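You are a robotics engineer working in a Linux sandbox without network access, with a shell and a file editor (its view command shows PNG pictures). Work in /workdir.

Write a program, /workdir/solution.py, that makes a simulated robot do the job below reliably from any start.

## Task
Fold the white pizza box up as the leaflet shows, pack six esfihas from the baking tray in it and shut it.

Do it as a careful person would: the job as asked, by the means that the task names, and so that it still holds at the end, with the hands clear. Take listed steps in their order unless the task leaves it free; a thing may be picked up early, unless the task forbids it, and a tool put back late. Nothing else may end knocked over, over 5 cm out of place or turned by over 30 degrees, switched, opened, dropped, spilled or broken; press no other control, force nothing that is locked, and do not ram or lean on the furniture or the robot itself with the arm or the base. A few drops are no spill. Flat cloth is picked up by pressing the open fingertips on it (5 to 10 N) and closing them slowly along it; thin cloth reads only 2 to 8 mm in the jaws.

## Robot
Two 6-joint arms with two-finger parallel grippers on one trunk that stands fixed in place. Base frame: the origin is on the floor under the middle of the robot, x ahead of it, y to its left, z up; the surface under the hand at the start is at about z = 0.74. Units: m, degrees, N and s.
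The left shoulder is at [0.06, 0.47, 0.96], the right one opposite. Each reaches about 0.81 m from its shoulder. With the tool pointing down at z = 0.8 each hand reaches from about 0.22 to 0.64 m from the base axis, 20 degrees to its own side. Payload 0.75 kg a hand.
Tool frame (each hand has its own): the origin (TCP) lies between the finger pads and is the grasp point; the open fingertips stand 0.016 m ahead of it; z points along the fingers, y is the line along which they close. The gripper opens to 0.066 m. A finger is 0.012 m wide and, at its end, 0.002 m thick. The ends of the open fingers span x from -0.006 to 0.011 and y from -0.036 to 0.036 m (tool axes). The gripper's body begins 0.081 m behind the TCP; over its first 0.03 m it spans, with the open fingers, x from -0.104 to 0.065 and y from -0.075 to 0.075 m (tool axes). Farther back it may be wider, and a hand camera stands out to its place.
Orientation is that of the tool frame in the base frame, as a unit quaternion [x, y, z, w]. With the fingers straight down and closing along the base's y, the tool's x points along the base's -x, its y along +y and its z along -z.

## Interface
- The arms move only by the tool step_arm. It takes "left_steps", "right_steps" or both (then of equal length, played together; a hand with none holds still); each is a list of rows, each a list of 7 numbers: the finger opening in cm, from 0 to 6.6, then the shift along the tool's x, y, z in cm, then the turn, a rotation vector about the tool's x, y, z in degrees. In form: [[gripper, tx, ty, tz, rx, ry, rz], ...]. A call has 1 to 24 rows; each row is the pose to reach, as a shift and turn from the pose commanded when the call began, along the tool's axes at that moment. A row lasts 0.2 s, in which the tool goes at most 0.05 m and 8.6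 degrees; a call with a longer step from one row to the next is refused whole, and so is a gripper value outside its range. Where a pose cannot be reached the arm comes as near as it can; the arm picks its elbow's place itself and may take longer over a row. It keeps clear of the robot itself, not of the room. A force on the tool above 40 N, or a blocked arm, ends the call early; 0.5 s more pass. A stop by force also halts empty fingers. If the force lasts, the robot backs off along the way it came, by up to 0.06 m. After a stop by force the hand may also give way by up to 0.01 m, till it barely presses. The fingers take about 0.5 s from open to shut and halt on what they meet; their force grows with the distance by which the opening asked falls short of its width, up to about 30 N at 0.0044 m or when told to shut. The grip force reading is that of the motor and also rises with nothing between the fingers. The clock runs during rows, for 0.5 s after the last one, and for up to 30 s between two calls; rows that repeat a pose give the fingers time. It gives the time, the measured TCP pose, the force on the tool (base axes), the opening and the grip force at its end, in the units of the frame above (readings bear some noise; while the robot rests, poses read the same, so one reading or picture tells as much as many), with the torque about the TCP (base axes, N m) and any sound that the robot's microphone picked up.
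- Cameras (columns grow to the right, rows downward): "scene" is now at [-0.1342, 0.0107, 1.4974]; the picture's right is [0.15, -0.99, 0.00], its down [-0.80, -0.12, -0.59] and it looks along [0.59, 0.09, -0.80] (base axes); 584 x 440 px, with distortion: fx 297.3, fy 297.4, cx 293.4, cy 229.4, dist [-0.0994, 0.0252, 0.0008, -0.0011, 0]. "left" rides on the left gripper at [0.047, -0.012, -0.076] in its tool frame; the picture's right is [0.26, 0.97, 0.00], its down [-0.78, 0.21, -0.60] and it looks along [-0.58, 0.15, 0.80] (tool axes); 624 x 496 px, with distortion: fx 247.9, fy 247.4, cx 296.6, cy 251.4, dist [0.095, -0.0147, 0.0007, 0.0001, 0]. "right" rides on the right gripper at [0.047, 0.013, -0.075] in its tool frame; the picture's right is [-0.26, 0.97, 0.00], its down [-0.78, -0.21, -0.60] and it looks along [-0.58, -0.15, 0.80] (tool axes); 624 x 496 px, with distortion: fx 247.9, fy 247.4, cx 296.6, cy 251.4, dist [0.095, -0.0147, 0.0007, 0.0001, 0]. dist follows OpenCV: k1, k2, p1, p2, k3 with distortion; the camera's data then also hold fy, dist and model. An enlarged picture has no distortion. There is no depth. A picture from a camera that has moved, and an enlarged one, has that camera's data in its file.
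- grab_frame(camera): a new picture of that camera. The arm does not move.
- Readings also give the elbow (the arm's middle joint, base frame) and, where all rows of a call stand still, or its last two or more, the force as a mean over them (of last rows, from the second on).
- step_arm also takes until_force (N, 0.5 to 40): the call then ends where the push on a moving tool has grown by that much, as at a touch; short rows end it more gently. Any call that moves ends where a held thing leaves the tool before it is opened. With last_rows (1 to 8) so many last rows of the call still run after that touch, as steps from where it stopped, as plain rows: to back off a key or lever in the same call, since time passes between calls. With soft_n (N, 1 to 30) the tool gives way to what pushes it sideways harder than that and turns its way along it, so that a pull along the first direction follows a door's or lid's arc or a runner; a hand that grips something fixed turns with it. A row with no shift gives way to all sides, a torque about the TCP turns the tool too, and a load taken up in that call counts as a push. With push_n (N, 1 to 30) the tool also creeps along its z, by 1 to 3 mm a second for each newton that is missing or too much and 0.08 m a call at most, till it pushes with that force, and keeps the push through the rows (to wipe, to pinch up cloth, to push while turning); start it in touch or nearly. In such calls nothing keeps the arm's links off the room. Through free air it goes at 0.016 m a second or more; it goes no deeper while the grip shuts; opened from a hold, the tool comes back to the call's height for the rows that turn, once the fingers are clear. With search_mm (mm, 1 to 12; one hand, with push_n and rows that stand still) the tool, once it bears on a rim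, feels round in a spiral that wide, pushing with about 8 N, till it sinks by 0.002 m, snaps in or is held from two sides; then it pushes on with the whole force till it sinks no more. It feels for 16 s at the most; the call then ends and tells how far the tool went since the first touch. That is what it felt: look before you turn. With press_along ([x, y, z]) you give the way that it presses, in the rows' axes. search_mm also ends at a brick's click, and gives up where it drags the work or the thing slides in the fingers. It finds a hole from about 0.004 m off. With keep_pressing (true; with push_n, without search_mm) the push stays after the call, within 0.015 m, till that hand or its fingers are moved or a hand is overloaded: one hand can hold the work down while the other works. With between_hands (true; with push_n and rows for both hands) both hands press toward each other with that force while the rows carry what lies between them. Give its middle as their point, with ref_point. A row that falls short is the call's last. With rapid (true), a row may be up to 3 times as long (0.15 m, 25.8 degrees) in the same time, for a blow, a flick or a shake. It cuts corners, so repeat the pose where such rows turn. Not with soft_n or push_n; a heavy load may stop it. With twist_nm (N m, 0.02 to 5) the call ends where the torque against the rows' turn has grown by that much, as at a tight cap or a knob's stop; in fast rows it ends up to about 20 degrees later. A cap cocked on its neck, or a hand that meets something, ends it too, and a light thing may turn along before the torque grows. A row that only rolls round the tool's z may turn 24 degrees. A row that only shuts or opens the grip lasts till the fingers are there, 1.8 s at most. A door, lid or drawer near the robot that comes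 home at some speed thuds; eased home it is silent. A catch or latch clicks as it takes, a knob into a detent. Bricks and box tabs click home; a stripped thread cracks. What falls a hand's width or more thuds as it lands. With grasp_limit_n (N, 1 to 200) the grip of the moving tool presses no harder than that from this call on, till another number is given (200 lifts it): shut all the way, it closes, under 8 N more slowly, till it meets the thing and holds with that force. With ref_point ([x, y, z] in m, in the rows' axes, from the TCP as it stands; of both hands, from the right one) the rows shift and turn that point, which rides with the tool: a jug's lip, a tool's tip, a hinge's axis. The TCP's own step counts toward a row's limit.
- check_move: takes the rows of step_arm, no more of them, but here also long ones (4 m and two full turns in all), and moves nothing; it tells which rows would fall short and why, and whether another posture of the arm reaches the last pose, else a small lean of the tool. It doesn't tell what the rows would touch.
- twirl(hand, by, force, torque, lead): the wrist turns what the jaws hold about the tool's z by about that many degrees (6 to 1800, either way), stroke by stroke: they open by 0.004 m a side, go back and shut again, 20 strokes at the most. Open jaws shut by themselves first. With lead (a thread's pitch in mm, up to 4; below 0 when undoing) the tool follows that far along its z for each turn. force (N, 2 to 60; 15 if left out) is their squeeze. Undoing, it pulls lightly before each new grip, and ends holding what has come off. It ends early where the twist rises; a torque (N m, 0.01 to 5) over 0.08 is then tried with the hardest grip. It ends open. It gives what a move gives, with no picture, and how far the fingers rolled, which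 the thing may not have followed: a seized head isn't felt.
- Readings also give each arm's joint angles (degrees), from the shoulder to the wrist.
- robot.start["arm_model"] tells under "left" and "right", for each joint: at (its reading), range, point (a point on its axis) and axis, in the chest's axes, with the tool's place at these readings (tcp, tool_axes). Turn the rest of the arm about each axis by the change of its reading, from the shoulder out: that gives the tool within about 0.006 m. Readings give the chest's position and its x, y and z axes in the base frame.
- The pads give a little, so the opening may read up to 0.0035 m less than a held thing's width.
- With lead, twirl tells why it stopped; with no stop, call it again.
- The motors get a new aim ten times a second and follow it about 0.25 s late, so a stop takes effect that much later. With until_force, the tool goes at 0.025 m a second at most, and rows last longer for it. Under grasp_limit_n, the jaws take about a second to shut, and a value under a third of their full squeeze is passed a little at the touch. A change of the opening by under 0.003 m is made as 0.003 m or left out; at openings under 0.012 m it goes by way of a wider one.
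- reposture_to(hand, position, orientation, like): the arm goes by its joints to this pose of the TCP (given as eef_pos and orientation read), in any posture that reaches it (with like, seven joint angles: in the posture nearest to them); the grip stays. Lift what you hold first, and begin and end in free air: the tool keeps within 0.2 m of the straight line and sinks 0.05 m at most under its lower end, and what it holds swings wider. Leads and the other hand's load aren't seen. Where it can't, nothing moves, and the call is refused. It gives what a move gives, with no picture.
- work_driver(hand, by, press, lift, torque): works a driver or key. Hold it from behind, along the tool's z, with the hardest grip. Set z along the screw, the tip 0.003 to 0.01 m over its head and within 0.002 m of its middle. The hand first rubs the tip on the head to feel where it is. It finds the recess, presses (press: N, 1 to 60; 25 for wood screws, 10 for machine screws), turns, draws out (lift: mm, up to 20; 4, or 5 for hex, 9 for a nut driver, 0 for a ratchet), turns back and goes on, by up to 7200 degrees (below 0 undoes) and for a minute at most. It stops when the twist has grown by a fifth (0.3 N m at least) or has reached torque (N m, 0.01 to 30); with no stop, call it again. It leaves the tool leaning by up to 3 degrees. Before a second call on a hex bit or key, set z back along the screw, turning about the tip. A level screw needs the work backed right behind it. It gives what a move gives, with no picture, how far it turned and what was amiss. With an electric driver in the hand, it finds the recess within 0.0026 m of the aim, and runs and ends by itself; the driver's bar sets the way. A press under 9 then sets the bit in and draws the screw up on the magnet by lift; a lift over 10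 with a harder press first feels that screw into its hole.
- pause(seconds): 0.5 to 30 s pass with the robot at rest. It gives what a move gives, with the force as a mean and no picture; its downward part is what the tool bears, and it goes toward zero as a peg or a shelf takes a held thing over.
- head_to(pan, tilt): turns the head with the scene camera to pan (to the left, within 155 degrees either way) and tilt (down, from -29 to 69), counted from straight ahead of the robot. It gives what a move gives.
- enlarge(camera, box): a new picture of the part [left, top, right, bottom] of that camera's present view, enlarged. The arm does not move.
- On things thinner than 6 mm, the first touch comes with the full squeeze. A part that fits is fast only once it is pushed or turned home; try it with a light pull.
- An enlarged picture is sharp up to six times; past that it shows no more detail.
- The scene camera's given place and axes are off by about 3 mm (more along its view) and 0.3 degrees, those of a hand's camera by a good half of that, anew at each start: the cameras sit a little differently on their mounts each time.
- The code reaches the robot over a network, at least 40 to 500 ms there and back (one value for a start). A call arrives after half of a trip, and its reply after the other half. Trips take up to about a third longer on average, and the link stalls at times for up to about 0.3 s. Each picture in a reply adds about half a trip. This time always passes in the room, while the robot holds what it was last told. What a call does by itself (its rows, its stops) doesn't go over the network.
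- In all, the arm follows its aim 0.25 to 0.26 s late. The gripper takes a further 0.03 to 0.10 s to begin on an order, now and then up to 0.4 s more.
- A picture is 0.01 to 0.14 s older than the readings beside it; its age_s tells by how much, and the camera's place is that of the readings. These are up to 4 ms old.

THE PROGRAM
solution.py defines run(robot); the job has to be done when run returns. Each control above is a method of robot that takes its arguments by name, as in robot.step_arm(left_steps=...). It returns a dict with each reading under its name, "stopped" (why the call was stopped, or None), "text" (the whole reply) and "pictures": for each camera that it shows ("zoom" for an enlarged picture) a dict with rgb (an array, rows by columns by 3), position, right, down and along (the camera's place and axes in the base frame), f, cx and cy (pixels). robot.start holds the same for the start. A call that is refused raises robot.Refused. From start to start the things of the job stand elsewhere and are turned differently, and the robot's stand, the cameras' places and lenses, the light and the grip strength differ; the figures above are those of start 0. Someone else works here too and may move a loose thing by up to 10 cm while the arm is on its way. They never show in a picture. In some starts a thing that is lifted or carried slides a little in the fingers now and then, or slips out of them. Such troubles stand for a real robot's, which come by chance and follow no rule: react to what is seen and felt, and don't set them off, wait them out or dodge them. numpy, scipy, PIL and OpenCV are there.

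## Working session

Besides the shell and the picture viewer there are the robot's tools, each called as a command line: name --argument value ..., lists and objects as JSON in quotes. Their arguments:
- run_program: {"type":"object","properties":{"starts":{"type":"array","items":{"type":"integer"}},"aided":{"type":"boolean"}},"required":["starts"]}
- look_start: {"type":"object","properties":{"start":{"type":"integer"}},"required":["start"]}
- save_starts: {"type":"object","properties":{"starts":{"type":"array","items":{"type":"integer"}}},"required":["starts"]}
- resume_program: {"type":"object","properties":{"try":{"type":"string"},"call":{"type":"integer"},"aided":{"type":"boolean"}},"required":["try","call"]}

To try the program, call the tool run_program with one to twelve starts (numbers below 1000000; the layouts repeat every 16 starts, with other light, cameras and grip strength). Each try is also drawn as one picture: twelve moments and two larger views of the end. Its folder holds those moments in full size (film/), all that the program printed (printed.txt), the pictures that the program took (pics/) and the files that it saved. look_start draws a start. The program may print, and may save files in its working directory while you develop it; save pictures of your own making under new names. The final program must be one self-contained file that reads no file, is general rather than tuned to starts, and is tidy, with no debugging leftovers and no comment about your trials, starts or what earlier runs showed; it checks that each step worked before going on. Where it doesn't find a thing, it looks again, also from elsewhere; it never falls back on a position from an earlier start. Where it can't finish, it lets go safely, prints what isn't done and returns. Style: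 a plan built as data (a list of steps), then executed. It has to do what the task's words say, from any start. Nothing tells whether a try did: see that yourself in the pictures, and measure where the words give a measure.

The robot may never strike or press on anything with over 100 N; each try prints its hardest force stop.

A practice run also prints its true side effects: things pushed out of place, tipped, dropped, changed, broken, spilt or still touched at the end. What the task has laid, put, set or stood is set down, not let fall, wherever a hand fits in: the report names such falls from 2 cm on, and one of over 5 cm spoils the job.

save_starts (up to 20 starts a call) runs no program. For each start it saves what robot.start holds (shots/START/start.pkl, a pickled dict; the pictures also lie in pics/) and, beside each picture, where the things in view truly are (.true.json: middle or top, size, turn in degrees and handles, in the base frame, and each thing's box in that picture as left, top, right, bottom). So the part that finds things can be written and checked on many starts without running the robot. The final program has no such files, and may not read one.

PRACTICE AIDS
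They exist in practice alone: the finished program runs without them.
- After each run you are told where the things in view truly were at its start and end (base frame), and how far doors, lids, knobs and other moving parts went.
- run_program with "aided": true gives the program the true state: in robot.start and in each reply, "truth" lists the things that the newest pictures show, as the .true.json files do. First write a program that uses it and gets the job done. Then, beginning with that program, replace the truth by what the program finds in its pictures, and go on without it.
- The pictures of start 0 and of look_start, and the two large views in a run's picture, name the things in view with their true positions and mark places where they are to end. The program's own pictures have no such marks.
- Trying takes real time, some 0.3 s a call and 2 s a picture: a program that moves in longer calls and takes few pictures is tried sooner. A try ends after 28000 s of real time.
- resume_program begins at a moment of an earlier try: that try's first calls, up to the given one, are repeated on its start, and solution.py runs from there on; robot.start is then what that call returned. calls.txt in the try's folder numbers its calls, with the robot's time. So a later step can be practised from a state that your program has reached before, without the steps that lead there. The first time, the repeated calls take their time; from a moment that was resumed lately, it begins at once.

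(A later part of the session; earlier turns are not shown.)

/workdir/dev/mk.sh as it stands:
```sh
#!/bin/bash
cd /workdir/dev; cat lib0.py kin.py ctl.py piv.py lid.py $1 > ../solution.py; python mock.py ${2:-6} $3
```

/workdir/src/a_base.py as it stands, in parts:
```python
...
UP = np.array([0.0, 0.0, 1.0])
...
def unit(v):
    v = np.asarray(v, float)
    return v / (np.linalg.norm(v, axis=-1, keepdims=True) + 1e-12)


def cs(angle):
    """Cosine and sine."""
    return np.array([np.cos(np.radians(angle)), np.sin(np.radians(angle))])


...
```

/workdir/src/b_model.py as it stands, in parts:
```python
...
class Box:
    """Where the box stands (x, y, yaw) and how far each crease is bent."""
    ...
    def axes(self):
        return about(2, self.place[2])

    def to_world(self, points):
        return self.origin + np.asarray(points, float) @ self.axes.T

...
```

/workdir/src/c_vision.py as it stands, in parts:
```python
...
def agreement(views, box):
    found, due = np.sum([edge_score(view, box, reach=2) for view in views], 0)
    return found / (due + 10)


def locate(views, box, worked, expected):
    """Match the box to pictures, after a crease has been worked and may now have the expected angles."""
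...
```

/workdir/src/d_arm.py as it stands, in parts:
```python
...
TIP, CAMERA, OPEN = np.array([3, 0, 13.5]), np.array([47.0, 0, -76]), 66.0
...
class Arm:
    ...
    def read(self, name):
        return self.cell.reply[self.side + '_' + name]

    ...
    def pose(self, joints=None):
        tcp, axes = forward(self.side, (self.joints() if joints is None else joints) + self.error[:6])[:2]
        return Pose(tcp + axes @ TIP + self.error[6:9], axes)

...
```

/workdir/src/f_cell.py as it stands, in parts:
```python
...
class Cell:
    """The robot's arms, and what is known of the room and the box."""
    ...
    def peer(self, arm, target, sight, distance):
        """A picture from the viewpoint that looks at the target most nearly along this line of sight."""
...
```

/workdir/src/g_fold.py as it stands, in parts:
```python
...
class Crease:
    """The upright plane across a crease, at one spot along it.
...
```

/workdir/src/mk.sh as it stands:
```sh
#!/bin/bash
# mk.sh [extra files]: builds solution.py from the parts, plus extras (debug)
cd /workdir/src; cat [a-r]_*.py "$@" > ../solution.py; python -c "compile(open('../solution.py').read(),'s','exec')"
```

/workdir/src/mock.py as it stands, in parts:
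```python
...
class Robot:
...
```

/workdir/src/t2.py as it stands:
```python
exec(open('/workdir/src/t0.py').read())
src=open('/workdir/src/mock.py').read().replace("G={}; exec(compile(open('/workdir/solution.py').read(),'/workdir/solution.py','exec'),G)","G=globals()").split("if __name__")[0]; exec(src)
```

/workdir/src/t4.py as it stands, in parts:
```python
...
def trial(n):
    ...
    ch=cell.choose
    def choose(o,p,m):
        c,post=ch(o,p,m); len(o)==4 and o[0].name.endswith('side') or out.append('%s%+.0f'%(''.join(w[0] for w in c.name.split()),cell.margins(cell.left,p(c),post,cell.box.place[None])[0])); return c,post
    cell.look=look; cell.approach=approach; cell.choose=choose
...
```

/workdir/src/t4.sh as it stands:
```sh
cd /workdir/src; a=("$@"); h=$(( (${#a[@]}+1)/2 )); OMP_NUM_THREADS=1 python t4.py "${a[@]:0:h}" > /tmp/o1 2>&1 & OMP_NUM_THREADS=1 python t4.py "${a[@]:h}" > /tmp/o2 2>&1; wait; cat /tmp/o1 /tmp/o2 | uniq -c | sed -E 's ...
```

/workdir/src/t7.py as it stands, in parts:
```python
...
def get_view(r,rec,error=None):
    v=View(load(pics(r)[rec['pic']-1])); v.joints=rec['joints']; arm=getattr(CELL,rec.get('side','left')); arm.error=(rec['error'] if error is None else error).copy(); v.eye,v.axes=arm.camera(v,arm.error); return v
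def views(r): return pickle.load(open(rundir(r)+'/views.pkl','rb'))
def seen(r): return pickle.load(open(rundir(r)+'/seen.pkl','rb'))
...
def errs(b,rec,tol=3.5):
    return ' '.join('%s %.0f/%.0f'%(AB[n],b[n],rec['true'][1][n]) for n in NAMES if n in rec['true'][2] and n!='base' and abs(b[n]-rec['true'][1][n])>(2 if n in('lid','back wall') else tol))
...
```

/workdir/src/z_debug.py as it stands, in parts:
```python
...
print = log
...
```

```bash
cd /workdir/src; sed -i 's/def choose(o,p,m):/def choose(o,p,m,*a):/; s/c,post=ch(o,p,m);/c,post=ch(o,p,m,*a);/' t4.py; bash t4.sh 6 8 9 10 11 12 14 2>&1 | cut -c1-400; cat >> t7.py <<'E'
def relook(r,only=None,verbose=True):
    V={x['pic']:x for x in views(r)}; out=[]; last=0
    for rec in seen(r):
        ps=[p for p in range(rec['pic']-1,rec['pic']+1) if p>last and p in V][-(2 if rec['expected'] else 1):]; last=rec['pic']
        if rec['tag']!='LOOK' or only and rec['pic'] not in only: continue
        vs=[get_view(r,V[p]) for p in ps]; t=time.time(); b=locate(vs,Box(*rec['prior']),rec['expected'] and rec['worked'],rec['expected'])
        e=errs(b,rec) if b else 'NONE'
        if verbose and (e or only): print(r,ps,rec['worked'],'%.1fs'%(time.time()-t),b and '%.2f'%agreement(vs,b),b and b.place-rec['true'][0],e)
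        out.append((rec,b,vs))
    return out
E
python - <<'E'
exec(open('/workdir/src/t7.py').read())
relook('084_start6')
c=Cell(Robot(6)); c.box=Box((413,142,1))
for name,al in (('far side',0),('near side',0),('far back ear',122),('front wall',0)):
  cr=Crease(c,name,al,1)
  for slant in (25,-35):
    t=c.box.to_world(cr.spot+10*UP); t0=time.time(); c.peer(c.left,t,-cs(slant)@[UP,c.box.axes@cr.out],230); p=c.left.pose(); print(name,slant,unit(t-p.point-p.axes@(CAMERA-TIP))*100,time.time()-t0)
E
```

```text
  1 6 [0.413, 0.142] 1.0 fbe-1 ->(390,140,15) fs+13 fs+13 fs+9 fs+15 ->(440,140,5) nbe+13 ns+12 ns+12 ns+2 ns+6 | nfe+8 nbe+20 ->(330,220,0) ffe+12 fbe+31 | fw+3 ->(310,400,0) fw+12 fw+15 fw+12 fw+24 | ->(370,400,0) bw+15 | ->(290,400,-5) fw+10 fw+10 ->(290,400,-35) nw+21 nw+17 ->(310,380,-10) f+12 | 338
  1 8 [0.404, 0.293] 18.0 fbe+17 ->(340,300,10) ffe+13 fs+13 fs+12 fs+11 fs+11 ->(410,300,10) nfe+5 ns+12 ns+11 ->(440,300,20) ns+13 ns+15 | nfe+24 nbe+12 ->(390,300,0) ffe+13 fbe+29 | fw+12 ->(370,440,0) fw+12 fw+15 fw+18 fw+27 | bw+17 | ->(290,440,-5) fw+9 fw+14 ->(290,440,-35) nw+22 nw+16 ->(330,440,0) f+12 | 350
  1 9 [0.346, 0.139] 24.0 fbe+16 fs+15 fs+18 fs+12 fs+22 ->(370,260,25) ->(420,260,0) nfe+10 ns+12 ns+12 ->(410,140,30) ns+7 ns+15 | ->(410,140,0) nfe+14 nbe+18 ->(330,220,0) ffe+12 fbe+31 | fw+3 ->(310,400,0) fw+12 fw+15 fw+12 fw+24 | ->(370,400,0) bw+15 | ->(270,400,-10) fw+11 fw+12 ->(290,400,-35) nw+21 nw+17 ->(320,400,0) f+12 | 354
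  1 10 [0.441, 0.245] 13.0 fbe+8 fs+3 fs+11 nbe+7 ->(430,260,20) fs+11 fs+18 nfe+2 ns+6 ns+17 ns+9 ns+14 | nfe+20 nbe+12 ->(360,260,0) ffe+13 fbe+31 | fw+8 ->(340,420,0) fw+12 fw+16 fw+15 fw+26 | bw+13 | fw+4 fw+10 ->(350,420,-25) nw+19 nw+12 ->(350,400,0) f+15 | 326
  1 11 [0.372, 0.282] 9.0 fbe+3 ->(350,300,0) ffe+13 fs+12 fs+10 fs+9 fs+7 ->(420,300,5) nfe+9 ns+15 ns+13 ->(400,300,25) ns+11 ns+20 | nfe+26 ->(430,280,10) nbe+12 ->(380,280,0) ffe+12 fbe+29 | fw+9 ->(370,440,0) fw+12 fw+15 fw+18 fw+27 | bw+17 | ->(270,440,-10) fw+11 fw+12 ->(270,440,-35) nw+20 nw+18 ->(330,440,0) f+12 | 358
  1 12 [0.394, 0.186] 6.0 fbe+10 fs+4 fs+13 fs+7 fs+17 nfe+4 ns+4 ns+8 ->(450,260,15) ns+12 ns+15 | nfe+20 nbe+14 ->(360,260,0) ffe+13 fbe+31 | fw+8 ->(340,420,0) fw+12 fw+16 fw+15 fw+26 | bw+13 | fw+4 fw+10 ->(350,420,-25) nw+19 nw+12 ->(350,420,0) f+14 | 314
  1 14 [0.425, 0.347] -17.0 nbe+13 ->(390,340,5) ffe+10 fs+9 fs+9 fs+5 fs+6 nfe+6 ns+10 ns+4 ->(420,340,25) ns+14 ns+19 | nfe+27 nbe+3 ffe+3 fbe+31 | ->(420,340,0) fw+14 ->(370,440,0) fw+12 fw+15 fw+18 fw+27 | bw+17 | ->(280,420,-10) fw+10 fw+14 ->(280,420,-35) nw+22 nw+18 ->(330,420,0) f+13 | 342
084_start6 [11] far back ear 0.3s 0.81 [ 1.9 -1.9 -0.1] fbe 9/17
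084_start6 [13] far back ear 0.0s 0.90 [ 1.7 -0.4 -0.4] fbe 18/24
084_start6 [21] far side 0.5s 0.88 [ 2.1 -3.4 -0.3] fbe 8/-3
084_start6 [33] far side 0.5s 0.76 [ 2.  -2.9 -0.6] nbe 12/8
084_start6 [35] near side 0.4s 0.84 [-0.2 -1.6  0.2] nfe 0/-9 fbe 1/-3
084_start6 [39] near front ear 0.3s 0.80 [ 0.6 -1.2  0.2] nfe 85/76
084_start6 [51] front wall 0.7s 0.84 [ 0.9 -0.8 -0. ] fw 18/11
084_start6 [55] front wall 0.8s 0.75 [ 1.3  0.2 -0.5] wt 10/13
084_start6 [57] front wall 0.8s 0.77 [ 1.3 -0.3 -0.2] wt 9/14
far side 25 [  0.  -19.1 -98.2] 0.0780186653137207
far side -35 [ 48.5  -0.  -87.5] 0.08030843734741211
near side 25 [ 48.5  -0.  -87.5] 0.07903218269348145
near side -35 [-48.5  -0.  -87.5] 0.07963442802429199
far back ear 25 [ -0.6 -51.9 -85.5] 0.07630085945129395
far back ear -35 [ 24.3  42.  -87.5] 0.0809328556060791
front wall 25 [  7.8  13.5 -98.8] 0.08684253692626953
front wall -35 [  0.  -48.5 -87.5] 0.08702659606933594
```

```bash
cd /workdir/src; ./mk.sh z_debug.py
```

```text
(no output)
```

run_program --starts '[6,13,15,3,5]' --aided true

```text
start 6: the program ran to its end; ended at 1563 s after 831 calls; force stops 3, the hardest at 45 N; side effects: none; picture: runs/085_start6/film.png
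truly, at the start (base frame, m): white pizza box middle [0.413, 0.142, 0.741], turned 1.0 degrees; esfiha middle [0.474, -0.345, 0.753], turned 1.0 degrees; white pizza box inside top [0.412, 0.144, 0.743], turned 1.0 degrees; esfiha middle [0.397, -0.318, 0.753], turned 51.0 degrees; esfiha middle [0.502, -0.268, 0.753], turned -99.0 degrees; esfiha middle [0.452, -0.163, 0.753], turned -149.0 degrees; esfiha middle [0.424, -0.24, 0.753], turned -49.0 degrees; esfiha middle [0.529, -0.19, 0.753], turned 161.0 degrees; white pizza box front wall middle [0.415, 0.014, 0.741], turned to -0.0 degrees (shut 90.0, open 0.0); white pizza box left front ear middle [0.292, 0.01, 0.741], turned to 0.0 degrees (shut 90.0, open 0.0); white pizza box wall top middle [0.416, -0.011, 0.741], turned to 0.0 degrees (shut 90.0, open 0.0); white pizza box inner wall middle [0.416, -0.035, 0.741], turned to 0.0 degrees (shut 90.0, open 0.0); white pizza box left side middle [0.289, 0.14, 0.741], turned to 0.0 degrees (shut 90.0, open 0.0); white pizza box right front ear middle [0.538, 0.014, 0.741], turned to 0.0 degrees (shut 90.0, open 0.0); white pizza box right side middle [0.536, 0.145, 0.741], turned to 0.0 degrees (shut 90.0, open 0.0); baking tray middle [0.463, -0.254, 0.744], turned 161.0 degrees
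truly, at the end (base frame, m): white pizza box middle [0.383, 0.739, 0.741], turned 0.0 degrees; esfiha middle [0.474, -0.345, 0.753], turned 1.0 degrees; esfiha middle [0.397, -0.318, 0.753], turned 51.0 degrees; esfiha middle [0.502, -0.268, 0.753], turned -99.0 degrees; esfiha middle [0.452, -0.163, 0.753], turned -149.0 degrees; esfiha middle [0.424, -0.24, 0.753], turned -49.0 degrees; esfiha middle [0.529, -0.19, 0.753], turned 161.0 degrees; white pizza box inner wall middle [0.383, 0.604, 0.802], turned to 12.1 degrees (shut 90.0, open 0.0); white pizza box wall top middle [0.383, 0.604, 0.778], turned to 30.9 degrees (shut 90.0, open 0.0); white pizza box front wall middle [0.383, 0.618, 0.758], turned to 49.6 degrees (shut 90.0, open 0.0); white pizza box left front ear middle [0.303, 0.63, 0.768], turned to 76.8 degrees (shut 90.0, open 0.0); white pizza box right front ear middle [0.464, 0.629, 0.768], turned to 76.1 degrees (shut 90.0, open 0.0); white pizza box left side middle [0.277, 0.739, 0.763], turned to 77.6 degrees (shut 90.0, open 0.0); white pizza box right side middle [0.49, 0.739, 0.763], turned to 76.7 degrees (shut 90.0, open 0.0)
truly, parts that move: white pizza box front wall turns from 90 (shut) to 0 (open) degrees: -0 at the start, -0 to 94.1 on the way, 49.6 at the end; white pizza box left front ear turns from 90 (shut) to 0 (open) degrees: 0 at the start, -19.8 to 145.2 on the way, 76.8 at the end; white pizza box wall top turns from 90 (shut) to 0 (open) degrees: 0 at the start, 0 to 90.2 on the way, 30.9 at the end; white pizza box inner wall turns from 90 (shut) to 0 (open) degrees: 0 at the start, 0 to 32.7 on the way, 12.1 at the end; white pizza box left side turns from 90 (shut) to 0 (open) degrees: 0 at the start, -0.1 to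 145.9 on the way, 77.6 at the end; white pizza box right front ear turns from 90 (shut) to 0 (open) degrees: 0 at the start, -11.4 to 139.6 on the way, 76.1 at the end; white pizza box right side turns from 90 (shut) to 0 (open) degrees: 0 at the start, -0.1 to 142.1 on the way, 76.7 at the end; white pizza box lid flap turns from 90 (shut) to 0 (open) degrees: 0 at the start, 0 to 0 on the way, 0 at the end
GiveUp('fold the front wall up and roll it over the ears') calls 828 real 1308 fw=50 nfe=77 wt=31 iw=12 ns=78 ffe=76 fs=77 nbe=85 fbe=84

start 13: the program ran to its end; ended at 1178 s after 698 calls; force stops 2, the hardest at 40 N; side effects: none; picture: runs/085_start13/film.png
truly, at the start (base frame, m): white pizza box middle [0.417, 0.166, 0.741], turned 18.0 degrees; esfiha middle [0.422, -0.139, 0.753], turned -148.0 degrees; white pizza box inside top [0.417, 0.168, 0.743], turned 18.0 degrees; esfiha middle [0.311, -0.173, 0.753], turned -98.0 degrees; esfiha middle [0.456, -0.25, 0.753], turned 62.0 degrees; esfiha middle [0.384, -0.211, 0.753], turned 162.0 degrees; esfiha middle [0.494, -0.177, 0.753], turned 112.0 degrees; esfiha middle [0.35, -0.1, 0.753], turned -48.0 degrees; white pizza box left side middle [0.3, 0.129, 0.741], turned to 0.0 degrees (shut 90.0, open 0.0); white pizza box left front ear middle [0.34, 0.005, 0.741], turned to 0.0 degrees (shut 90.0, open 0.0); white pizza box left back ear middle [0.261, 0.25, 0.741], turned to 0.0 degrees (shut 90.0, open 0.0); white pizza box front wall middle [0.456, 0.044, 0.741], turned to -0.0 degrees (shut 90.0, open 0.0); white pizza box wall top middle [0.464, 0.02, 0.741], turned to 0.0 degrees (shut 90.0, open 0.0); white pizza box back wall middle [0.378, 0.288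, 0.741], turned to -0.0 degrees (shut 90.0, open 0.0); baking tray middle [0.403, -0.175, 0.744], turned 62.0 degrees; white pizza box inner wall middle [0.471, -0.003, 0.741], turned to 0.0 degrees (shut 90.0, open 0.0)
truly, at the end (base frame, m): white pizza box middle [0.364, 0.72, 0.742], turned 0.0 degrees; white pizza box inside top [0.364, 0.721, 0.743], turned 0.0 degrees; white pizza box right side middle [0.471, 0.72, 0.762], turned to 75.5 degrees (shut 90.0, open 0.0); white pizza box left side middle [0.258, 0.719, 0.763], turned to 75.9 degrees (shut 90.0, open 0.0); white pizza box inner wall middle [0.365, 0.579, 0.792], turned to 51.1 degrees (shut 90.0, open 0.0); white pizza box right back ear middle [0.447, 0.826, 0.768], turned to 84.2 degrees (shut 90.0, open 0.0); white pizza box left back ear middle [0.281, 0.825, 0.768], turned to 84.8 degrees (shut 90.0, open 0.0); white pizza box right front ear middle [0.447, 0.608, 0.769], turned to 72.2 degrees (shut 90.0, open 0.0); white pizza box front wall middle [0.365, 0.595, 0.754], turned to 35.0 degrees (shut 90.0, open 0.0); white pizza box wall top middle [0.365, 0.576, 0.769], turned to 18.1 degrees (shut 90.0, open 0.0); white pizza box back wall middle [0.364, 0.848, 0.741], turned to -0.0 degrees (shut 90.0, open 0.0); white pizza box lid middle [0.363, 0.971, 0.741], turned to 0.0 degrees (shut 90.0, open 0.0); white pizza box right lid wing middle [0.477, 0.974, 0.742], turned to 0.5 degrees (shut 90.0, open 0.0); white pizza box left lid wing middle [0.25, 0.973, 0.742], turned to 0.3 degrees (shut 90.0, open 0.0); white pizza box lid flap middle [0.363, 1.089, 0.742], turned to 0.0 degrees (shut 90.0, open 0.0)
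truly, parts that move: white pizza box left side turns from 90 (shut) to 0 (open) degrees: 0 at the start, -0.1 to 144.1 on the way, 75.9 at the end; white pizza box left front ear turns from 90 (shut) to 0 (open) degrees: 0 at the start, -16.1 to 148.2 on the way, 76.5 at the end; white pizza box left back ear turns from 90 (shut) to 0 (open) degrees: 0 at the start, -17.1 to 156.1 on the way, 84.8 at the end; white pizza box front wall turns from 90 (shut) to 0 (open) degrees: -0 at the start, -0.1 to 97.7 on the way, 35 at the end; white pizza box wall top turns from 90 (shut) to 0 (open) degrees: 0 at the start, -0.1 to 37.6 on the way, 18.1 at the end; white pizza box back wall turns from 90 (shut) to 0 (open) degrees: -0 at the start, -0 to 7 on the way, -0 at the end; white pizza box inner wall turns from 90 (shut) to 0 (open) degrees: 0 at the start, 0 to 88.9 on the way, 51.1 at the end; white pizza box lid flap turns from 90 (shut) to 0 (open) degrees: 0 at the start, 0 to 0 on the way, 0 at the end
GiveUp('fold the front wall up and roll it over the ears') calls 696 real 989 ns=76 nfe=76 nbe=85 fw=35 wt=18 iw=51 fbe=84 fs=76 ffe=72

start 15: the program ran to its end; ended at 1091 s after 638 calls; force stops 2, the hardest at 43 N; side effects: none; picture: runs/085_start15/film.png
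truly, at the start (base frame, m): white pizza box middle [0.407, 0.169, 0.741], turned 23.0 degrees; esfiha middle [0.392, -0.329, 0.753], turned 33.0 degrees; white pizza box inside top [0.407, 0.171, 0.743], turned 23.0 degrees; esfiha middle [0.313, -0.304, 0.753], turned -17.0 degrees; esfiha middle [0.338, -0.226, 0.753], turned 83.0 degrees; esfiha middle [0.44, -0.172, 0.753], turned -127.0 degrees; esfiha middle [0.416, -0.25, 0.753], turned 133.0 degrees; esfiha middle [0.362, -0.148, 0.753], turned -177.0 degrees; white pizza box left front ear middle [0.344, 0.002, 0.741], turned to 0.0 degrees (shut 90.0, open 0.0); white pizza box left side middle [0.293, 0.122, 0.741], turned to 0.0 degrees (shut 90.0, open 0.0); white pizza box front wall middle [0.456, 0.05, 0.741], turned to -0.0 degrees (shut 90.0, open 0.0); white pizza box wall top middle [0.466, 0.028, 0.741], turned to 0.0 degrees (shut 90.0, open 0.0); white pizza box inner wall middle [0.475, 0.005, 0.741], turned to 0.0 degrees (shut 90.0, open 0.0); baking tray middle [0.377, -0.238, 0.744], turned -17.0 degrees; white pizza box left back ear middle [0.245, 0.24, 0.741], turned to 0.0 degrees (shut 90.0, open 0.0); white pizza box right front ear middle [0.571, 0.096, 0.741], turned to 0.0 degrees (shut 90.0, open 0.0)
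truly, at the end (base frame, m): white pizza box middle [0.351, 0.704, 0.742], turned 0.0 degrees; esfiha middle [0.392, -0.329, 0.753], turned 33.0 degrees; esfiha middle [0.313, -0.304, 0.753], turned -17.0 degrees; esfiha middle [0.338, -0.226, 0.753], turned 83.0 degrees; esfiha middle [0.44, -0.172, 0.753], turned -127.0 degrees; esfiha middle [0.416, -0.25, 0.753], turned 133.0 degrees; esfiha middle [0.362, -0.148, 0.753], turned -177.0 degrees; white pizza box inner wall middle [0.352, 0.545, 0.777], turned to 51.3 degrees (shut 90.0, open 0.0); white pizza box right front ear middle [0.433, 0.594, 0.769], turned to 73.4 degrees (shut 90.0, open 0.0); white pizza box left front ear middle [0.271, 0.594, 0.769], turned to 75.8 degrees (shut 90.0, open 0.0); white pizza box wall top middle [0.352, 0.553, 0.755], turned to 6.9 degrees (shut 90.0, open 0.0); white pizza box front wall middle [0.352, 0.577, 0.748], turned to 16.8 degrees (shut 90.0, open 0.0); white pizza box right side middle [0.458, 0.705, 0.763], turned to 76.4 degrees (shut 90.0, open 0.0)
truly, parts that move: white pizza box left front ear turns from 90 (shut) to 0 (open) degrees: 0 at the start, -21.5 to 147.5 on the way, 75.8 at the end; white pizza box left side turns from 90 (shut) to 0 (open) degrees: 0 at the start, -0.1 to 146.6 on the way, 76.6 at the end; white pizza box front wall turns from 90 (shut) to 0 (open) degrees: -0 at the start, -0 to 97.6 on the way, 16.8 at the end; white pizza box wall top turns from 90 (shut) to 0 (open) degrees: 0 at the start, -0.1 to 19.3 on the way, 6.9 at the end; white pizza box inner wall turns from 90 (shut) to 0 (open) degrees: 0 at the start, 0 to 92.9 on the way, 51.3 at the end; white pizza box left back ear turns from 90 (shut) to 0 (open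) degrees: 0 at the start, -22.3 to 156.6 on the way, 81.3 at the end; white pizza box right front ear turns from 90 (shut) to 0 (open) degrees: 0 at the start, -8.8 to 142.3 on the way, 73.4 at the end; white pizza box lid flap turns from 90 (shut) to 0 (open) degrees: 0 at the start, 0 to 0 on the way, 0 at the end
Retry('the box is not seen') calls 636 real 935 nfe=76 ns=77 fw=17 wt=7 iw=51 nbe=81 ffe=73 fbe=84 fs=76

start 3: the program ran to its end; ended at 673 s after 385 calls; force stops 0; side effects: none; picture: runs/085_start3/film.png
truly, at the start (base frame, m): white pizza box middle [0.367, 0.194, 0.741], turned 2.0 degrees; esfiha middle [0.345, -0.242, 0.753], turned -33.0 degrees; white pizza box inside top [0.367, 0.195, 0.743], turned 2.0 degrees; esfiha middle [0.335, -0.16, 0.753], turned -83.0 degrees; esfiha middle [0.426, -0.232, 0.753], turned 67.0 degrees; esfiha middle [0.498, -0.141, 0.753], turned 117.0 degrees; esfiha middle [0.508, -0.222, 0.753], turned 167.0 degrees; esfiha middle [0.416, -0.151, 0.753], turned 17.0 degrees; white pizza box front wall middle [0.371, 0.065, 0.741], turned to -0.0 degrees (shut 90.0, open 0.0); white pizza box wall top middle [0.372, 0.041, 0.741], turned to 0.0 degrees (shut 90.0, open 0.0); baking tray middle [0.421, -0.191, 0.744], turned -83.0 degrees; white pizza box inner wall middle [0.373, 0.016, 0.741], turned to 0.0 degrees (shut 90.0, open 0.0); white pizza box left front ear middle [0.248, 0.059, 0.741], turned to 0.0 degrees (shut 90.0, open 0.0); white pizza box right front ear middle [0.494, 0.067, 0.741], turned to 0.0 degrees (shut 90.0, open 0.0); white pizza box left side middle [0.244, 0.189, 0.741], turned to 0.0 degrees (shut 90.0, open 0.0); white pizza box right side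 middle [0.49, 0.198, 0.741], turned to 0.0 degrees (shut 90.0, open 0.0)
truly, at the end (base frame, m): white pizza box middle [0.376, 0.229, 0.742], turned 0.0 degrees; esfiha middle [0.345, -0.242, 0.753], turned -33.0 degrees; white pizza box inside top [0.376, 0.231, 0.743], turned 0.0 degrees; esfiha middle [0.335, -0.16, 0.753], turned -83.0 degrees; esfiha middle [0.426, -0.232, 0.753], turned 67.0 degrees; esfiha middle [0.498, -0.141, 0.753], turned 117.0 degrees; esfiha middle [0.508, -0.222, 0.753], turned 167.0 degrees; esfiha middle [0.416, -0.151, 0.753], turned 17.0 degrees; white pizza box right side middle [0.481, 0.228, 0.763], turned to 82.5 degrees (shut 90.0, open 0.0); white pizza box right front ear middle [0.481, 0.098, 0.763], turned to -1.4 degrees (shut 90.0, open 0.0); leaflet middle [0.667, 0.203, 0.873], turned -89.0 degrees; white pizza box front wall middle [0.376, 0.101, 0.742], turned to 0.2 degrees (shut 90.0, open 0.0); white pizza box wall top middle [0.375, 0.076, 0.742], turned to 0.8 degrees (shut 90.0, open 0.0); white pizza box inner wall middle [0.375, 0.051, 0.743], turned to 1.2 degrees (shut 90.0, open 0.0); white pizza box left side middle [0.253, 0.229, 0.742], turned to 0.0 degrees (shut 90.0, open 0.0); baking tray middle [0.421, -0.191, 0.744], turned -83.0 degrees
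truly, parts that move: white pizza box front wall turns from 90 (shut) to 0 (open) degrees: -0 at the start, -0 to 2.8 on the way, 0.2 at the end; white pizza box wall top turns from 90 (shut) to 0 (open) degrees: 0 at the start, 0 to 0.9 on the way, 0.8 at the end; white pizza box inner wall turns from 90 (shut) to 0 (open) degrees: 0 at the start, 0 to 1.3 on the way, 1.2 at the end; white pizza box left front ear turns from 90 (shut) to 0 (open) degrees: 0 at the start, 0 to 2.6 on the way, 1.1 at the end; white pizza box right front ear turns from 90 (shut) to 0 (open) degrees: 0 at the start, -14.6 to 37.5 on the way, -1.4 at the end; white pizza box left side turns from 90 (shut) to 0 (open) degrees: 0 at the start, 0 to 0 on the way, 0 at the end; white pizza box right side turns from 90 (shut) to 0 (open) degrees: 0 at the start, -0.1 to 143.5 on the way, 82.5 at the end; white pizza box lid flap turns from 90 (shut) to 0 (open) degrees: 0 at the start, 0 to 0 on the way, 0 at the end
GiveUp('fold the sides up') calls 383 real 546 fs=82

start 5: the program ran to its end; ended at 984 s after 554 calls; force stops 1, the hardest at 47 N; side effects: none; picture: runs/085_start5/film.png
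truly, at the start (base frame, m): white pizza box middle [0.481, 0.239, 0.741], turned -4.0 degrees; esfiha middle [0.495, -0.109, 0.753], turned -127.0 degrees; white pizza box inside top [0.481, 0.241, 0.743], turned -4.0 degrees; esfiha middle [0.576, -0.273, 0.753], turned 123.0 degrees; esfiha middle [0.511, -0.224, 0.753], turned 23.0 degrees; esfiha middle [0.446, -0.175, 0.753], turned -77.0 degrees; esfiha middle [0.56, -0.159, 0.753], turned -27.0 degrees; esfiha middle [0.626, -0.208, 0.753], turned 73.0 degrees; white pizza box left front ear middle [0.35, 0.117, 0.741], turned to 0.0 degrees (shut 90.0, open 0.0); baking tray middle [0.536, -0.191, 0.744], turned -127.0 degrees; white pizza box wall top middle [0.471, 0.086, 0.741], turned to 0.0 degrees (shut 90.0, open 0.0); white pizza box inner wall middle [0.469, 0.062, 0.741], turned to 0.0 degrees (shut 90.0, open 0.0); white pizza box front wall middle [0.473, 0.111, 0.741], turned to -0.0 degrees (shut 90.0, open 0.0); white pizza box left side middle [0.358, 0.247, 0.741], turned to 0.0 degrees (shut 90.0, open 0.0); white pizza box right front ear middle [0.595, 0.101, 0.741], turned to 0.0 degrees (shut 90.0, open 0.0); white pizza box left back ear middle [0.366, 0.374, 0.741], turned to 0.0 degrees (shut 90.0, open 0.0)
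truly, at the end (base frame, m): white pizza box middle [0.372, 0.614, 0.742], turned 0.0 degrees; esfiha middle [0.495, -0.109, 0.753], turned -127.0 degrees; esfiha middle [0.576, -0.273, 0.753], turned 123.0 degrees; esfiha middle [0.511, -0.224, 0.753], turned 23.0 degrees; esfiha middle [0.446, -0.175, 0.753], turned -77.0 degrees; esfiha middle [0.56, -0.159, 0.753], turned -27.0 degrees; esfiha middle [0.626, -0.208, 0.753], turned 73.0 degrees; white pizza box inner wall middle [0.373, 0.455, 0.778], turned to 50.3 degrees (shut 90.0, open 0.0); white pizza box left front ear middle [0.292, 0.504, 0.768], turned to 75.7 degrees (shut 90.0, open 0.0); white pizza box right front ear middle [0.454, 0.504, 0.769], turned to 72.9 degrees (shut 90.0, open 0.0); white pizza box wall top middle [0.373, 0.463, 0.756], turned to 7.1 degrees (shut 90.0, open 0.0); white pizza box front wall middle [0.373, 0.487, 0.748], turned to 17.5 degrees (shut 90.0, open 0.0); white pizza box right side middle [0.478, 0.615, 0.763], turned to 76.1 degrees (shut 90.0, open 0.0)
truly, parts that move: white pizza box left front ear turns from 90 (shut) to 0 (open) degrees: 0 at the start, -17.5 to 147.8 on the way, 75.7 at the end; white pizza box wall top turns from 90 (shut) to 0 (open) degrees: 0 at the start, -0.1 to 18.2 on the way, 7.1 at the end; white pizza box inner wall turns from 90 (shut) to 0 (open) degrees: 0 at the start, 0 to 90.7 on the way, 50.3 at the end; white pizza box front wall turns from 90 (shut) to 0 (open) degrees: -0 at the start, -0.1 to 96.4 on the way, 17.5 at the end; white pizza box left side turns from 90 (shut) to 0 (open) degrees: 0 at the start, -0.7 to 144.9 on the way, 77 at the end; white pizza box right front ear turns from 90 (shut) to 0 (open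) degrees: 0 at the start, -11.3 to 140.3 on the way, 72.9 at the end; white pizza box left back ear turns from 90 (shut) to 0 (open) degrees: 0 at the start, -18.6 to 155.4 on the way, 85.1 at the end; white pizza box left lid wing turns from 90 (shut) to 0 (open) degrees: 0 at the start, 0 to 0.2 on the way, 0.2 at the end
Retry('the box is not seen') calls 551 real 837 nfe=76 wt=7 iw=50 fw=18 ns=77 ffe=73 nbe=85 fbe=85 fs=76
```

```bash
cd /workdir; for s in 13 15; do cp runs/085_start$s/overview4.pkl over/$s.pkl; done; ls over; grep -v "^   " runs/085_start6/log.txt | cut -c1-150 | head -120
```

```text
0.pkl
1.pkl
10.pkl
11.pkl
12.pkl
13.pkl
14.pkl
15.pkl
2.pkl
3.pkl
4.pkl
5.pkl
6.pkl
7.pkl
8.pkl
9.pkl
MEASURED left [ 0.5  0.2  0.1 -2.   1.3  4.3  7.1  7.2  0.1 -3.1 -2.   3.3 -0.2  0.2  0. ] box [413.6 151.5   1.2] [413. 142.   1.]
STEP lever_side far side call 34
 MOVE
 hover fbe 122 103 -1 +1 38 pic 10 t 79 place 414 151 1 d 0.7 -0.4 -0.0  
 LOOK 55 pic 12 t 110 place 418 148 1 d 2.2 -1.0 -0.1 fbe=17 
STEP lever_side far side call 55
 MOVE
 hover fbe 122 103 -1 +1 59 pic 13 t 119 place 417 148 1 d 1.0 -0.9 -0.2  
 LOOK 68 pic 14 t 134 place 391 137 14 d 0.2 -0.9 -0.2 fbe=17 BAD fbe 17/24
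STEP lever_side far side call 68
 hover fs 102 135 +1 +1 71 pic 15 t 139 place 392 136 14 d 1.2 -1.0 -0.2  
 LOOK 87 pic 17 t 169 place 389 137 14 d 1.0 0.2 0.1 fs=14 
STEP pry_side far side call 87
 hover fs 102 35 +1 +1 90 pic 18 t 175 place 389 136 14 d 1.6 -0.0 -0.1  
 LOOK 111 pic 20 t 212 place 375 130 13 d 1.8 -0.2 -0.2 fs=37 
STEP bite_side far side call 111
 hover fs 102 70 +1 +1 114 pic 21 t 219 place 375 130 13 d 1.8 -0.7 -0.2  
 LOOK 127 pic 23 t 243 place 370 123 13 d -3.9 -6.9 -0.5 fs=61 BAD ns -5/0 fs 61/71
STEP draw_over far side call 127
 hover fs 102 0 +1 +1 130 pic 24 t 250 place 374 125 13 d 0.3 -4.9 -0.2  BAD ns -5/0
 LOOK 142 pic 26 t 274 place 362 133 10 d 1.3 -0.7 0.0 fs=74 ffe=-2 fbe=7 
STEP draw_over far side call 142
 hover fs 102 0 +1 +1 145 pic 27 t 281 place 362 132 10 d 1.3 -1.4 0.0  
again: stopped in row 10 (left hand): the force on the tool passed its limit at 40 N (the readings are from after the stop); the commanded pose is now
 LOOK 156 pic 28 t 297 place 353 128 9 d 2.7 -3.0 0.1 fs=76 
STEP draw_over far side call 156
 hover fs 102 0 +1 +1 159 pic 29 t 300 place 353 129 9 d 2.0 -2.7 0.1  
 LOOK 172 pic 31 t 325 place 352 130 9 d 1.5 -1.8 -0.2 fs=79 ffe=-1 fbe=-2 
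STEP draw_over far side call 172
 hover fs 102 0 +1 +1 175 pic 32 t 332 place 352 129 9 d 1.7 -2.7 -0.1  
 LOOK 189 pic 34 t 357 place 352 130 9 d 2.1 -2.0 -0.7 fs=81 ffe=-1 fbe=-2 
STEP lever_side near side call 189
 MOVE
 hover fs 102 60 +1 +1 192 pic 35 t 366 place 351 129 9 d 1.8 -2.2 -0.7  
 LOOK 201 pic 36 t 380 place 451 119 10 d 2.3 -4.0 -0.3 fs=81 
STEP lever_side near side call 201
 hover nbe -122 103 +1 +1 204 pic 37 t 384 place 449 121 10 d 0.4 -1.5 -0.3  
 LOOK 219 pic 39 t 411 place 448 120 10 d -0.8 -0.1 -0.3 nbe=17 
STEP lever_side near side call 219
 hover ns -102 135 +1 +1 222 pic 40 t 414 place 448 121 10 d -0.5 0.3 -0.3  
 LOOK 240 pic 42 t 443 place 452 119 10 d -1.1 -0.7 -0.4 ns=19 
STEP pry_side near side call 240
 hover ns -102 70 +1 +1 243 pic 43 t 449 place 452 120 10 d -1.1 0.2 -0.3  
 LOOK 258 pic 45 t 472 place 456 118 10 d 0.1 -0.3 -0.6 ns=25 
STEP pry_side near side call 258
 hover ns -102 70 +1 +1 261 pic 46 t 479 place 455 119 10 d -0.2 0.2 -0.6  
 LOOK 278 pic 48 t 506 place 464 116 10 d -0.6 -1.2 -0.7 ns=48 
STEP bite_side near side call 278
 hover ns -102 70 -1 +1 281 pic 49 t 513 place 465 117 10 d 0.7 -0.4 -0.6  
 LOOK 295 pic 51 t 538 place 468 119 10 d 0.3 -0.9 -0.7 ns=62 
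STEP draw_over near side call 295
 MOVE
 hover fs 102 60 -1 +1 299 pic 52 t 550 place 469 117 9 d 1.2 -2.2 -1.0  
 LOOK 308 pic 53 t 564 place 388 120 10 d 0.3 -2.6 -0.6 fs=79 
STEP draw_over far side call 308
 hover fs 102 0 +1 +1 311 pic 54 t 568 place 389 120 10 d 1.1 -2.9 -0.4  
 LOOK 326 pic 56 t 594 place 391 121 10 d 1.3 -1.5 -0.1 fs=82 ffe=-0 fbe=-4 
STEP draw_over near side call 326
 hover ns -102 45 +1 +1 329 pic 57 t 601 place 390 122 10 d 0.2 -0.3 -0.1  
 LOOK 341 pic 59 t 624 place 405 127 12 d -0.1 -1.3 -0.4 ns=73 nfe=-1 nbe=7 
STEP draw_over near side call 341
 hover ns -102 45 +1 +1 344 pic 60 t 631 place 404 128 12 d -0.6 -0.3 -0.5  
 LOOK 357 pic 62 t 656 place 407 129 12 d 1.0 -0.8 -0.0 ns=83 nfe=-8 nbe=-2 
STEP roll_ear near front ear call 357
 hover nfe -80 -103 +1 +1 360 pic 63 t 663 place 408 126 12 d 1.9 -3.4 -0.3  
 LOOK 373 pic 65 t 688 place 401 128 12 d 0.9 -1.0 0.2 nfe=86 BAD nfe 86/76
STEP roll_ear near back ear call 373
 MOVE
 hover fs 102 60 +1 +1 376 pic 66 t 695 place 403 128 12 d 2.1 -1.0 0.1  
 LOOK 385 pic 67 t 708 place 440 118 5 d 2.7 -4.0 -0.4 fs=83 
STEP roll_ear near back ear call 385
 hover nbe -80 103 -1 +1 388 pic 68 t 713 place 438 119 5 d 0.5 -2.7 -0.4  
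 LOOK 401 pic 70 t 740 place 427 109 -0 d 0.2 -0.1 -0.4 nbe=80 
STEP roll_ear near back ear call 401
 hover nbe -80 103 -1 +1 404 pic 71 t 744 place 428 110 -0 d 1.1 0.2 -0.6  
 LOOK 416 pic 73 t 769 place 416 106 -4 d -0.4 -0.1 0.0 nbe=85 
STEP roll_ear far front ear call 416
 MOVE
 hover fs 102 60 +1 +1 419 pic 74 t 776 place 418 106 -4 d 1.3 -0.6 -0.1  
 LOOK 428 pic 75 t 791 place 300 196 -0 d 1.5 -4.0 -0.5 fs=83 
STEP roll_ear far front ear call 428
 hover ffe 80 -103 +1 +1 431 pic 76 t 796 place 300 198 -0 d 1.7 -2.0 -0.3  
 LOOK 444 pic 78 t 824 place 312 207 -6 d 0.7 -2.5 0.3 ffe=77 
STEP roll_ear far back ear call 444
 hover fbe 80 103 -1 +1 447 pic 79 t 831 place 312 207 -6 d 0.4 -2.7 0.3  
 LOOK 460 pic 81 t 859 place 318 196 -1 d 1.2 -1.6 -0.3 fbe=80 
STEP roll_ear far back ear call 460
 hover fbe 80 103 -1 +1 463 pic 82 t 865 place 318 196 -1 d 1.7 -1.2 -0.4  
 LOOK 475 pic 84 t 890 place 331 185 6 d 1.4 -0.5 0.0 fbe=85 
STEP rock front wall call 475
 MOVE
 hover fs 102 0 +1 +1 478 pic 85 t 898 place 331 184 6 d 1.9 -1.2 -0.1  
 LOOK 487 pic 86 t 910 place 371 300 -0 d 2.2 -2.7 -0.2 fs=84 
STEP rock front wall call 487
 hover fw -76 -106 -1 +1 490 pic 87 t 914 place 370 300 0 d 1.7 -2.3 -0.2  
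 LOOK 503 pic 89 t 939 place 363 303 1 d -0.6 -0.5 -0.4 fw=16 
STEP raise_strip call 503
 MOVE
 hover fs 102 0 +1 +1 506 pic 90 t 948 place 364 303 1 d 0.8 -0.5 -0.5  
 LOOK 515 pic 91 t 961 place 351 419 0 d 1.5 -1.9 -0.1 fs=82 
STEP raise_strip call 515
 hover fw 0 -106 -1 +1 518 pic 92 t 965 place 352 420 0 d 2.2 -0.6 -0.0  
 LOOK 531 pic 94 t 990 place 346 420 1 d -0.2 -1.4 -0.4 fw=26 wt=3 iw=9 BAD wt 3/8
STEP raise_wall call 531
 hover fw 0 -106 -1 +1 534 pic 95 t 997 place 349 421 0 d 2.0 -0.8 -0.8  BAD wt 3/8
 LOOK 550 pic 97 t 1024 place 347 422 0 d -0.1 -0.9 0.2 fw=47 
STEP roll_strip call 550
 hover fw 0 -106 -1 +1 553 pic 98 t 1030 place 349 422 0 d 1.1 -0.8 0.2  
again: stopped in row 8 (left hand): the force on the tool passed its limit at 45 N (the readings are from after the stop); the commanded pose is now 
 LOOK 571 pic 101 t 1067 place 354 436 -0 d -0.0 -1.2 -0.6 fw=49 BAD ffe 73/80 iw 8/17 ns 78/83
STEP roll_strip call 571
 LOOK 578 pic 103 t 1080 place 355 436 -0 d 1.1 -1.8 -0.5 fw=47 
 hover fw 0 -106 -1 +1 580 pic 103 t 1083 place 355 436 -0 d 1.1 -1.8 -0.5  
again: out of reach
 LOOK 603 pic 104 t 1127 place 356 468 -0 d 1.0 -7.4 -0.5 fw=47 BAD ffe 80/74 nfe 80/76 fw 47/34
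STEP raise_wall call 603
 LOOK 610 pic 106 t 1135 place 355 475 -0 d -0.0 -0.9 -0.5 fw=36 
again: the box has moved
 LOOK 613 pic 107 t 1138 place 354 475 -0 d -0.1 -0.7 -0.5  
STEP raise_wall call 613
```

```bash
cd /workdir; grep -v "^   " runs/085_start3/log.txt | cut -c1-150 | tail -42
```

```text
 MOVE
 hover fs 102 0 -1 +1 278 pic 51 t 506 place 381 242 15 d 0.7 -1.0 -0.4  
 LOOK 287 pic 52 t 520 place 380 201 0 d 0.7 -0.6 -0.0 fs=83 
STEP lever_side near side call 287
 MOVE
 hover fs 102 0 +1 +1 290 pic 53 t 527 place 380 201 0 d 0.7 -1.0 -0.1  
 LOOK 299 pic 54 t 540 place 379 240 15 d -0.2 -0.8 0.6 fs=83 
STEP lever_side near side call 299
 MOVE
 hover fs 102 0 +1 +1 302 pic 55 t 544 place 379 240 15 d 0.2 -0.7 0.6  
 LOOK 311 pic 56 t 559 place 379 219 0 d -0.3 -1.1 0.2 fs=83 
STEP lever_side near side call 311
 MOVE
 hover fs 102 0 +1 +1 314 pic 57 t 563 place 379 218 0 d -0.2 -1.2 0.2  
 LOOK 323 pic 58 t 577 place 379 240 14 d -0.2 -1.7 0.2 fs=83 
STEP lever_side near side call 323
 MOVE
 hover fs 102 0 +1 +1 326 pic 59 t 581 place 379 240 14 d 0.2 -1.7 0.2  
 LOOK 335 pic 60 t 595 place 379 221 0 d -0.2 -0.8 -0.1 fs=83 
STEP lever_side near side call 335
 MOVE
 hover fs 102 0 +1 +1 338 pic 61 t 600 place 379 221 0 d -0.0 -1.0 -0.0  
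 LOOK 347 pic 62 t 614 place 379 241 15 d -0.6 -2.0 0.5 fs=83 
STEP lever_side near side call 347
 MOVE
 hover fs 102 0 +1 +1 350 pic 63 t 618 place 380 241 15 d -0.2 -2.1 0.5  
 LOOK 359 pic 64 t 632 place 380 221 0 d -0.5 -1.5 -0.2 fs=83 
STEP lever_side near side call 359
 MOVE
 hover fs 102 0 +1 +1 362 pic 65 t 636 place 380 221 0 d -0.4 -1.8 -0.2  
 LOOK 371 pic 66 t 650 place 379 241 15 d -0.1 -2.1 -0.4 fs=83 
STEP lever_side near side call 371
 MOVE
 hover fs 102 0 +1 +1 374 pic 67 t 654 place 379 240 15 d 0.1 -2.3 -0.4  
 LOOK 383 pic 68 t 669 place 379 221 0 d -0.3 -1.6 -0.2 fs=83 
Traceback (most recent call last):
  File "solution.py", line 1651, in run
  File "solution.py", line 1545, in run
  File "solution.py", line 1634, in work
  File "solution.py", line 1536, in work
<run_path>.GiveUp: fold the sides up
```

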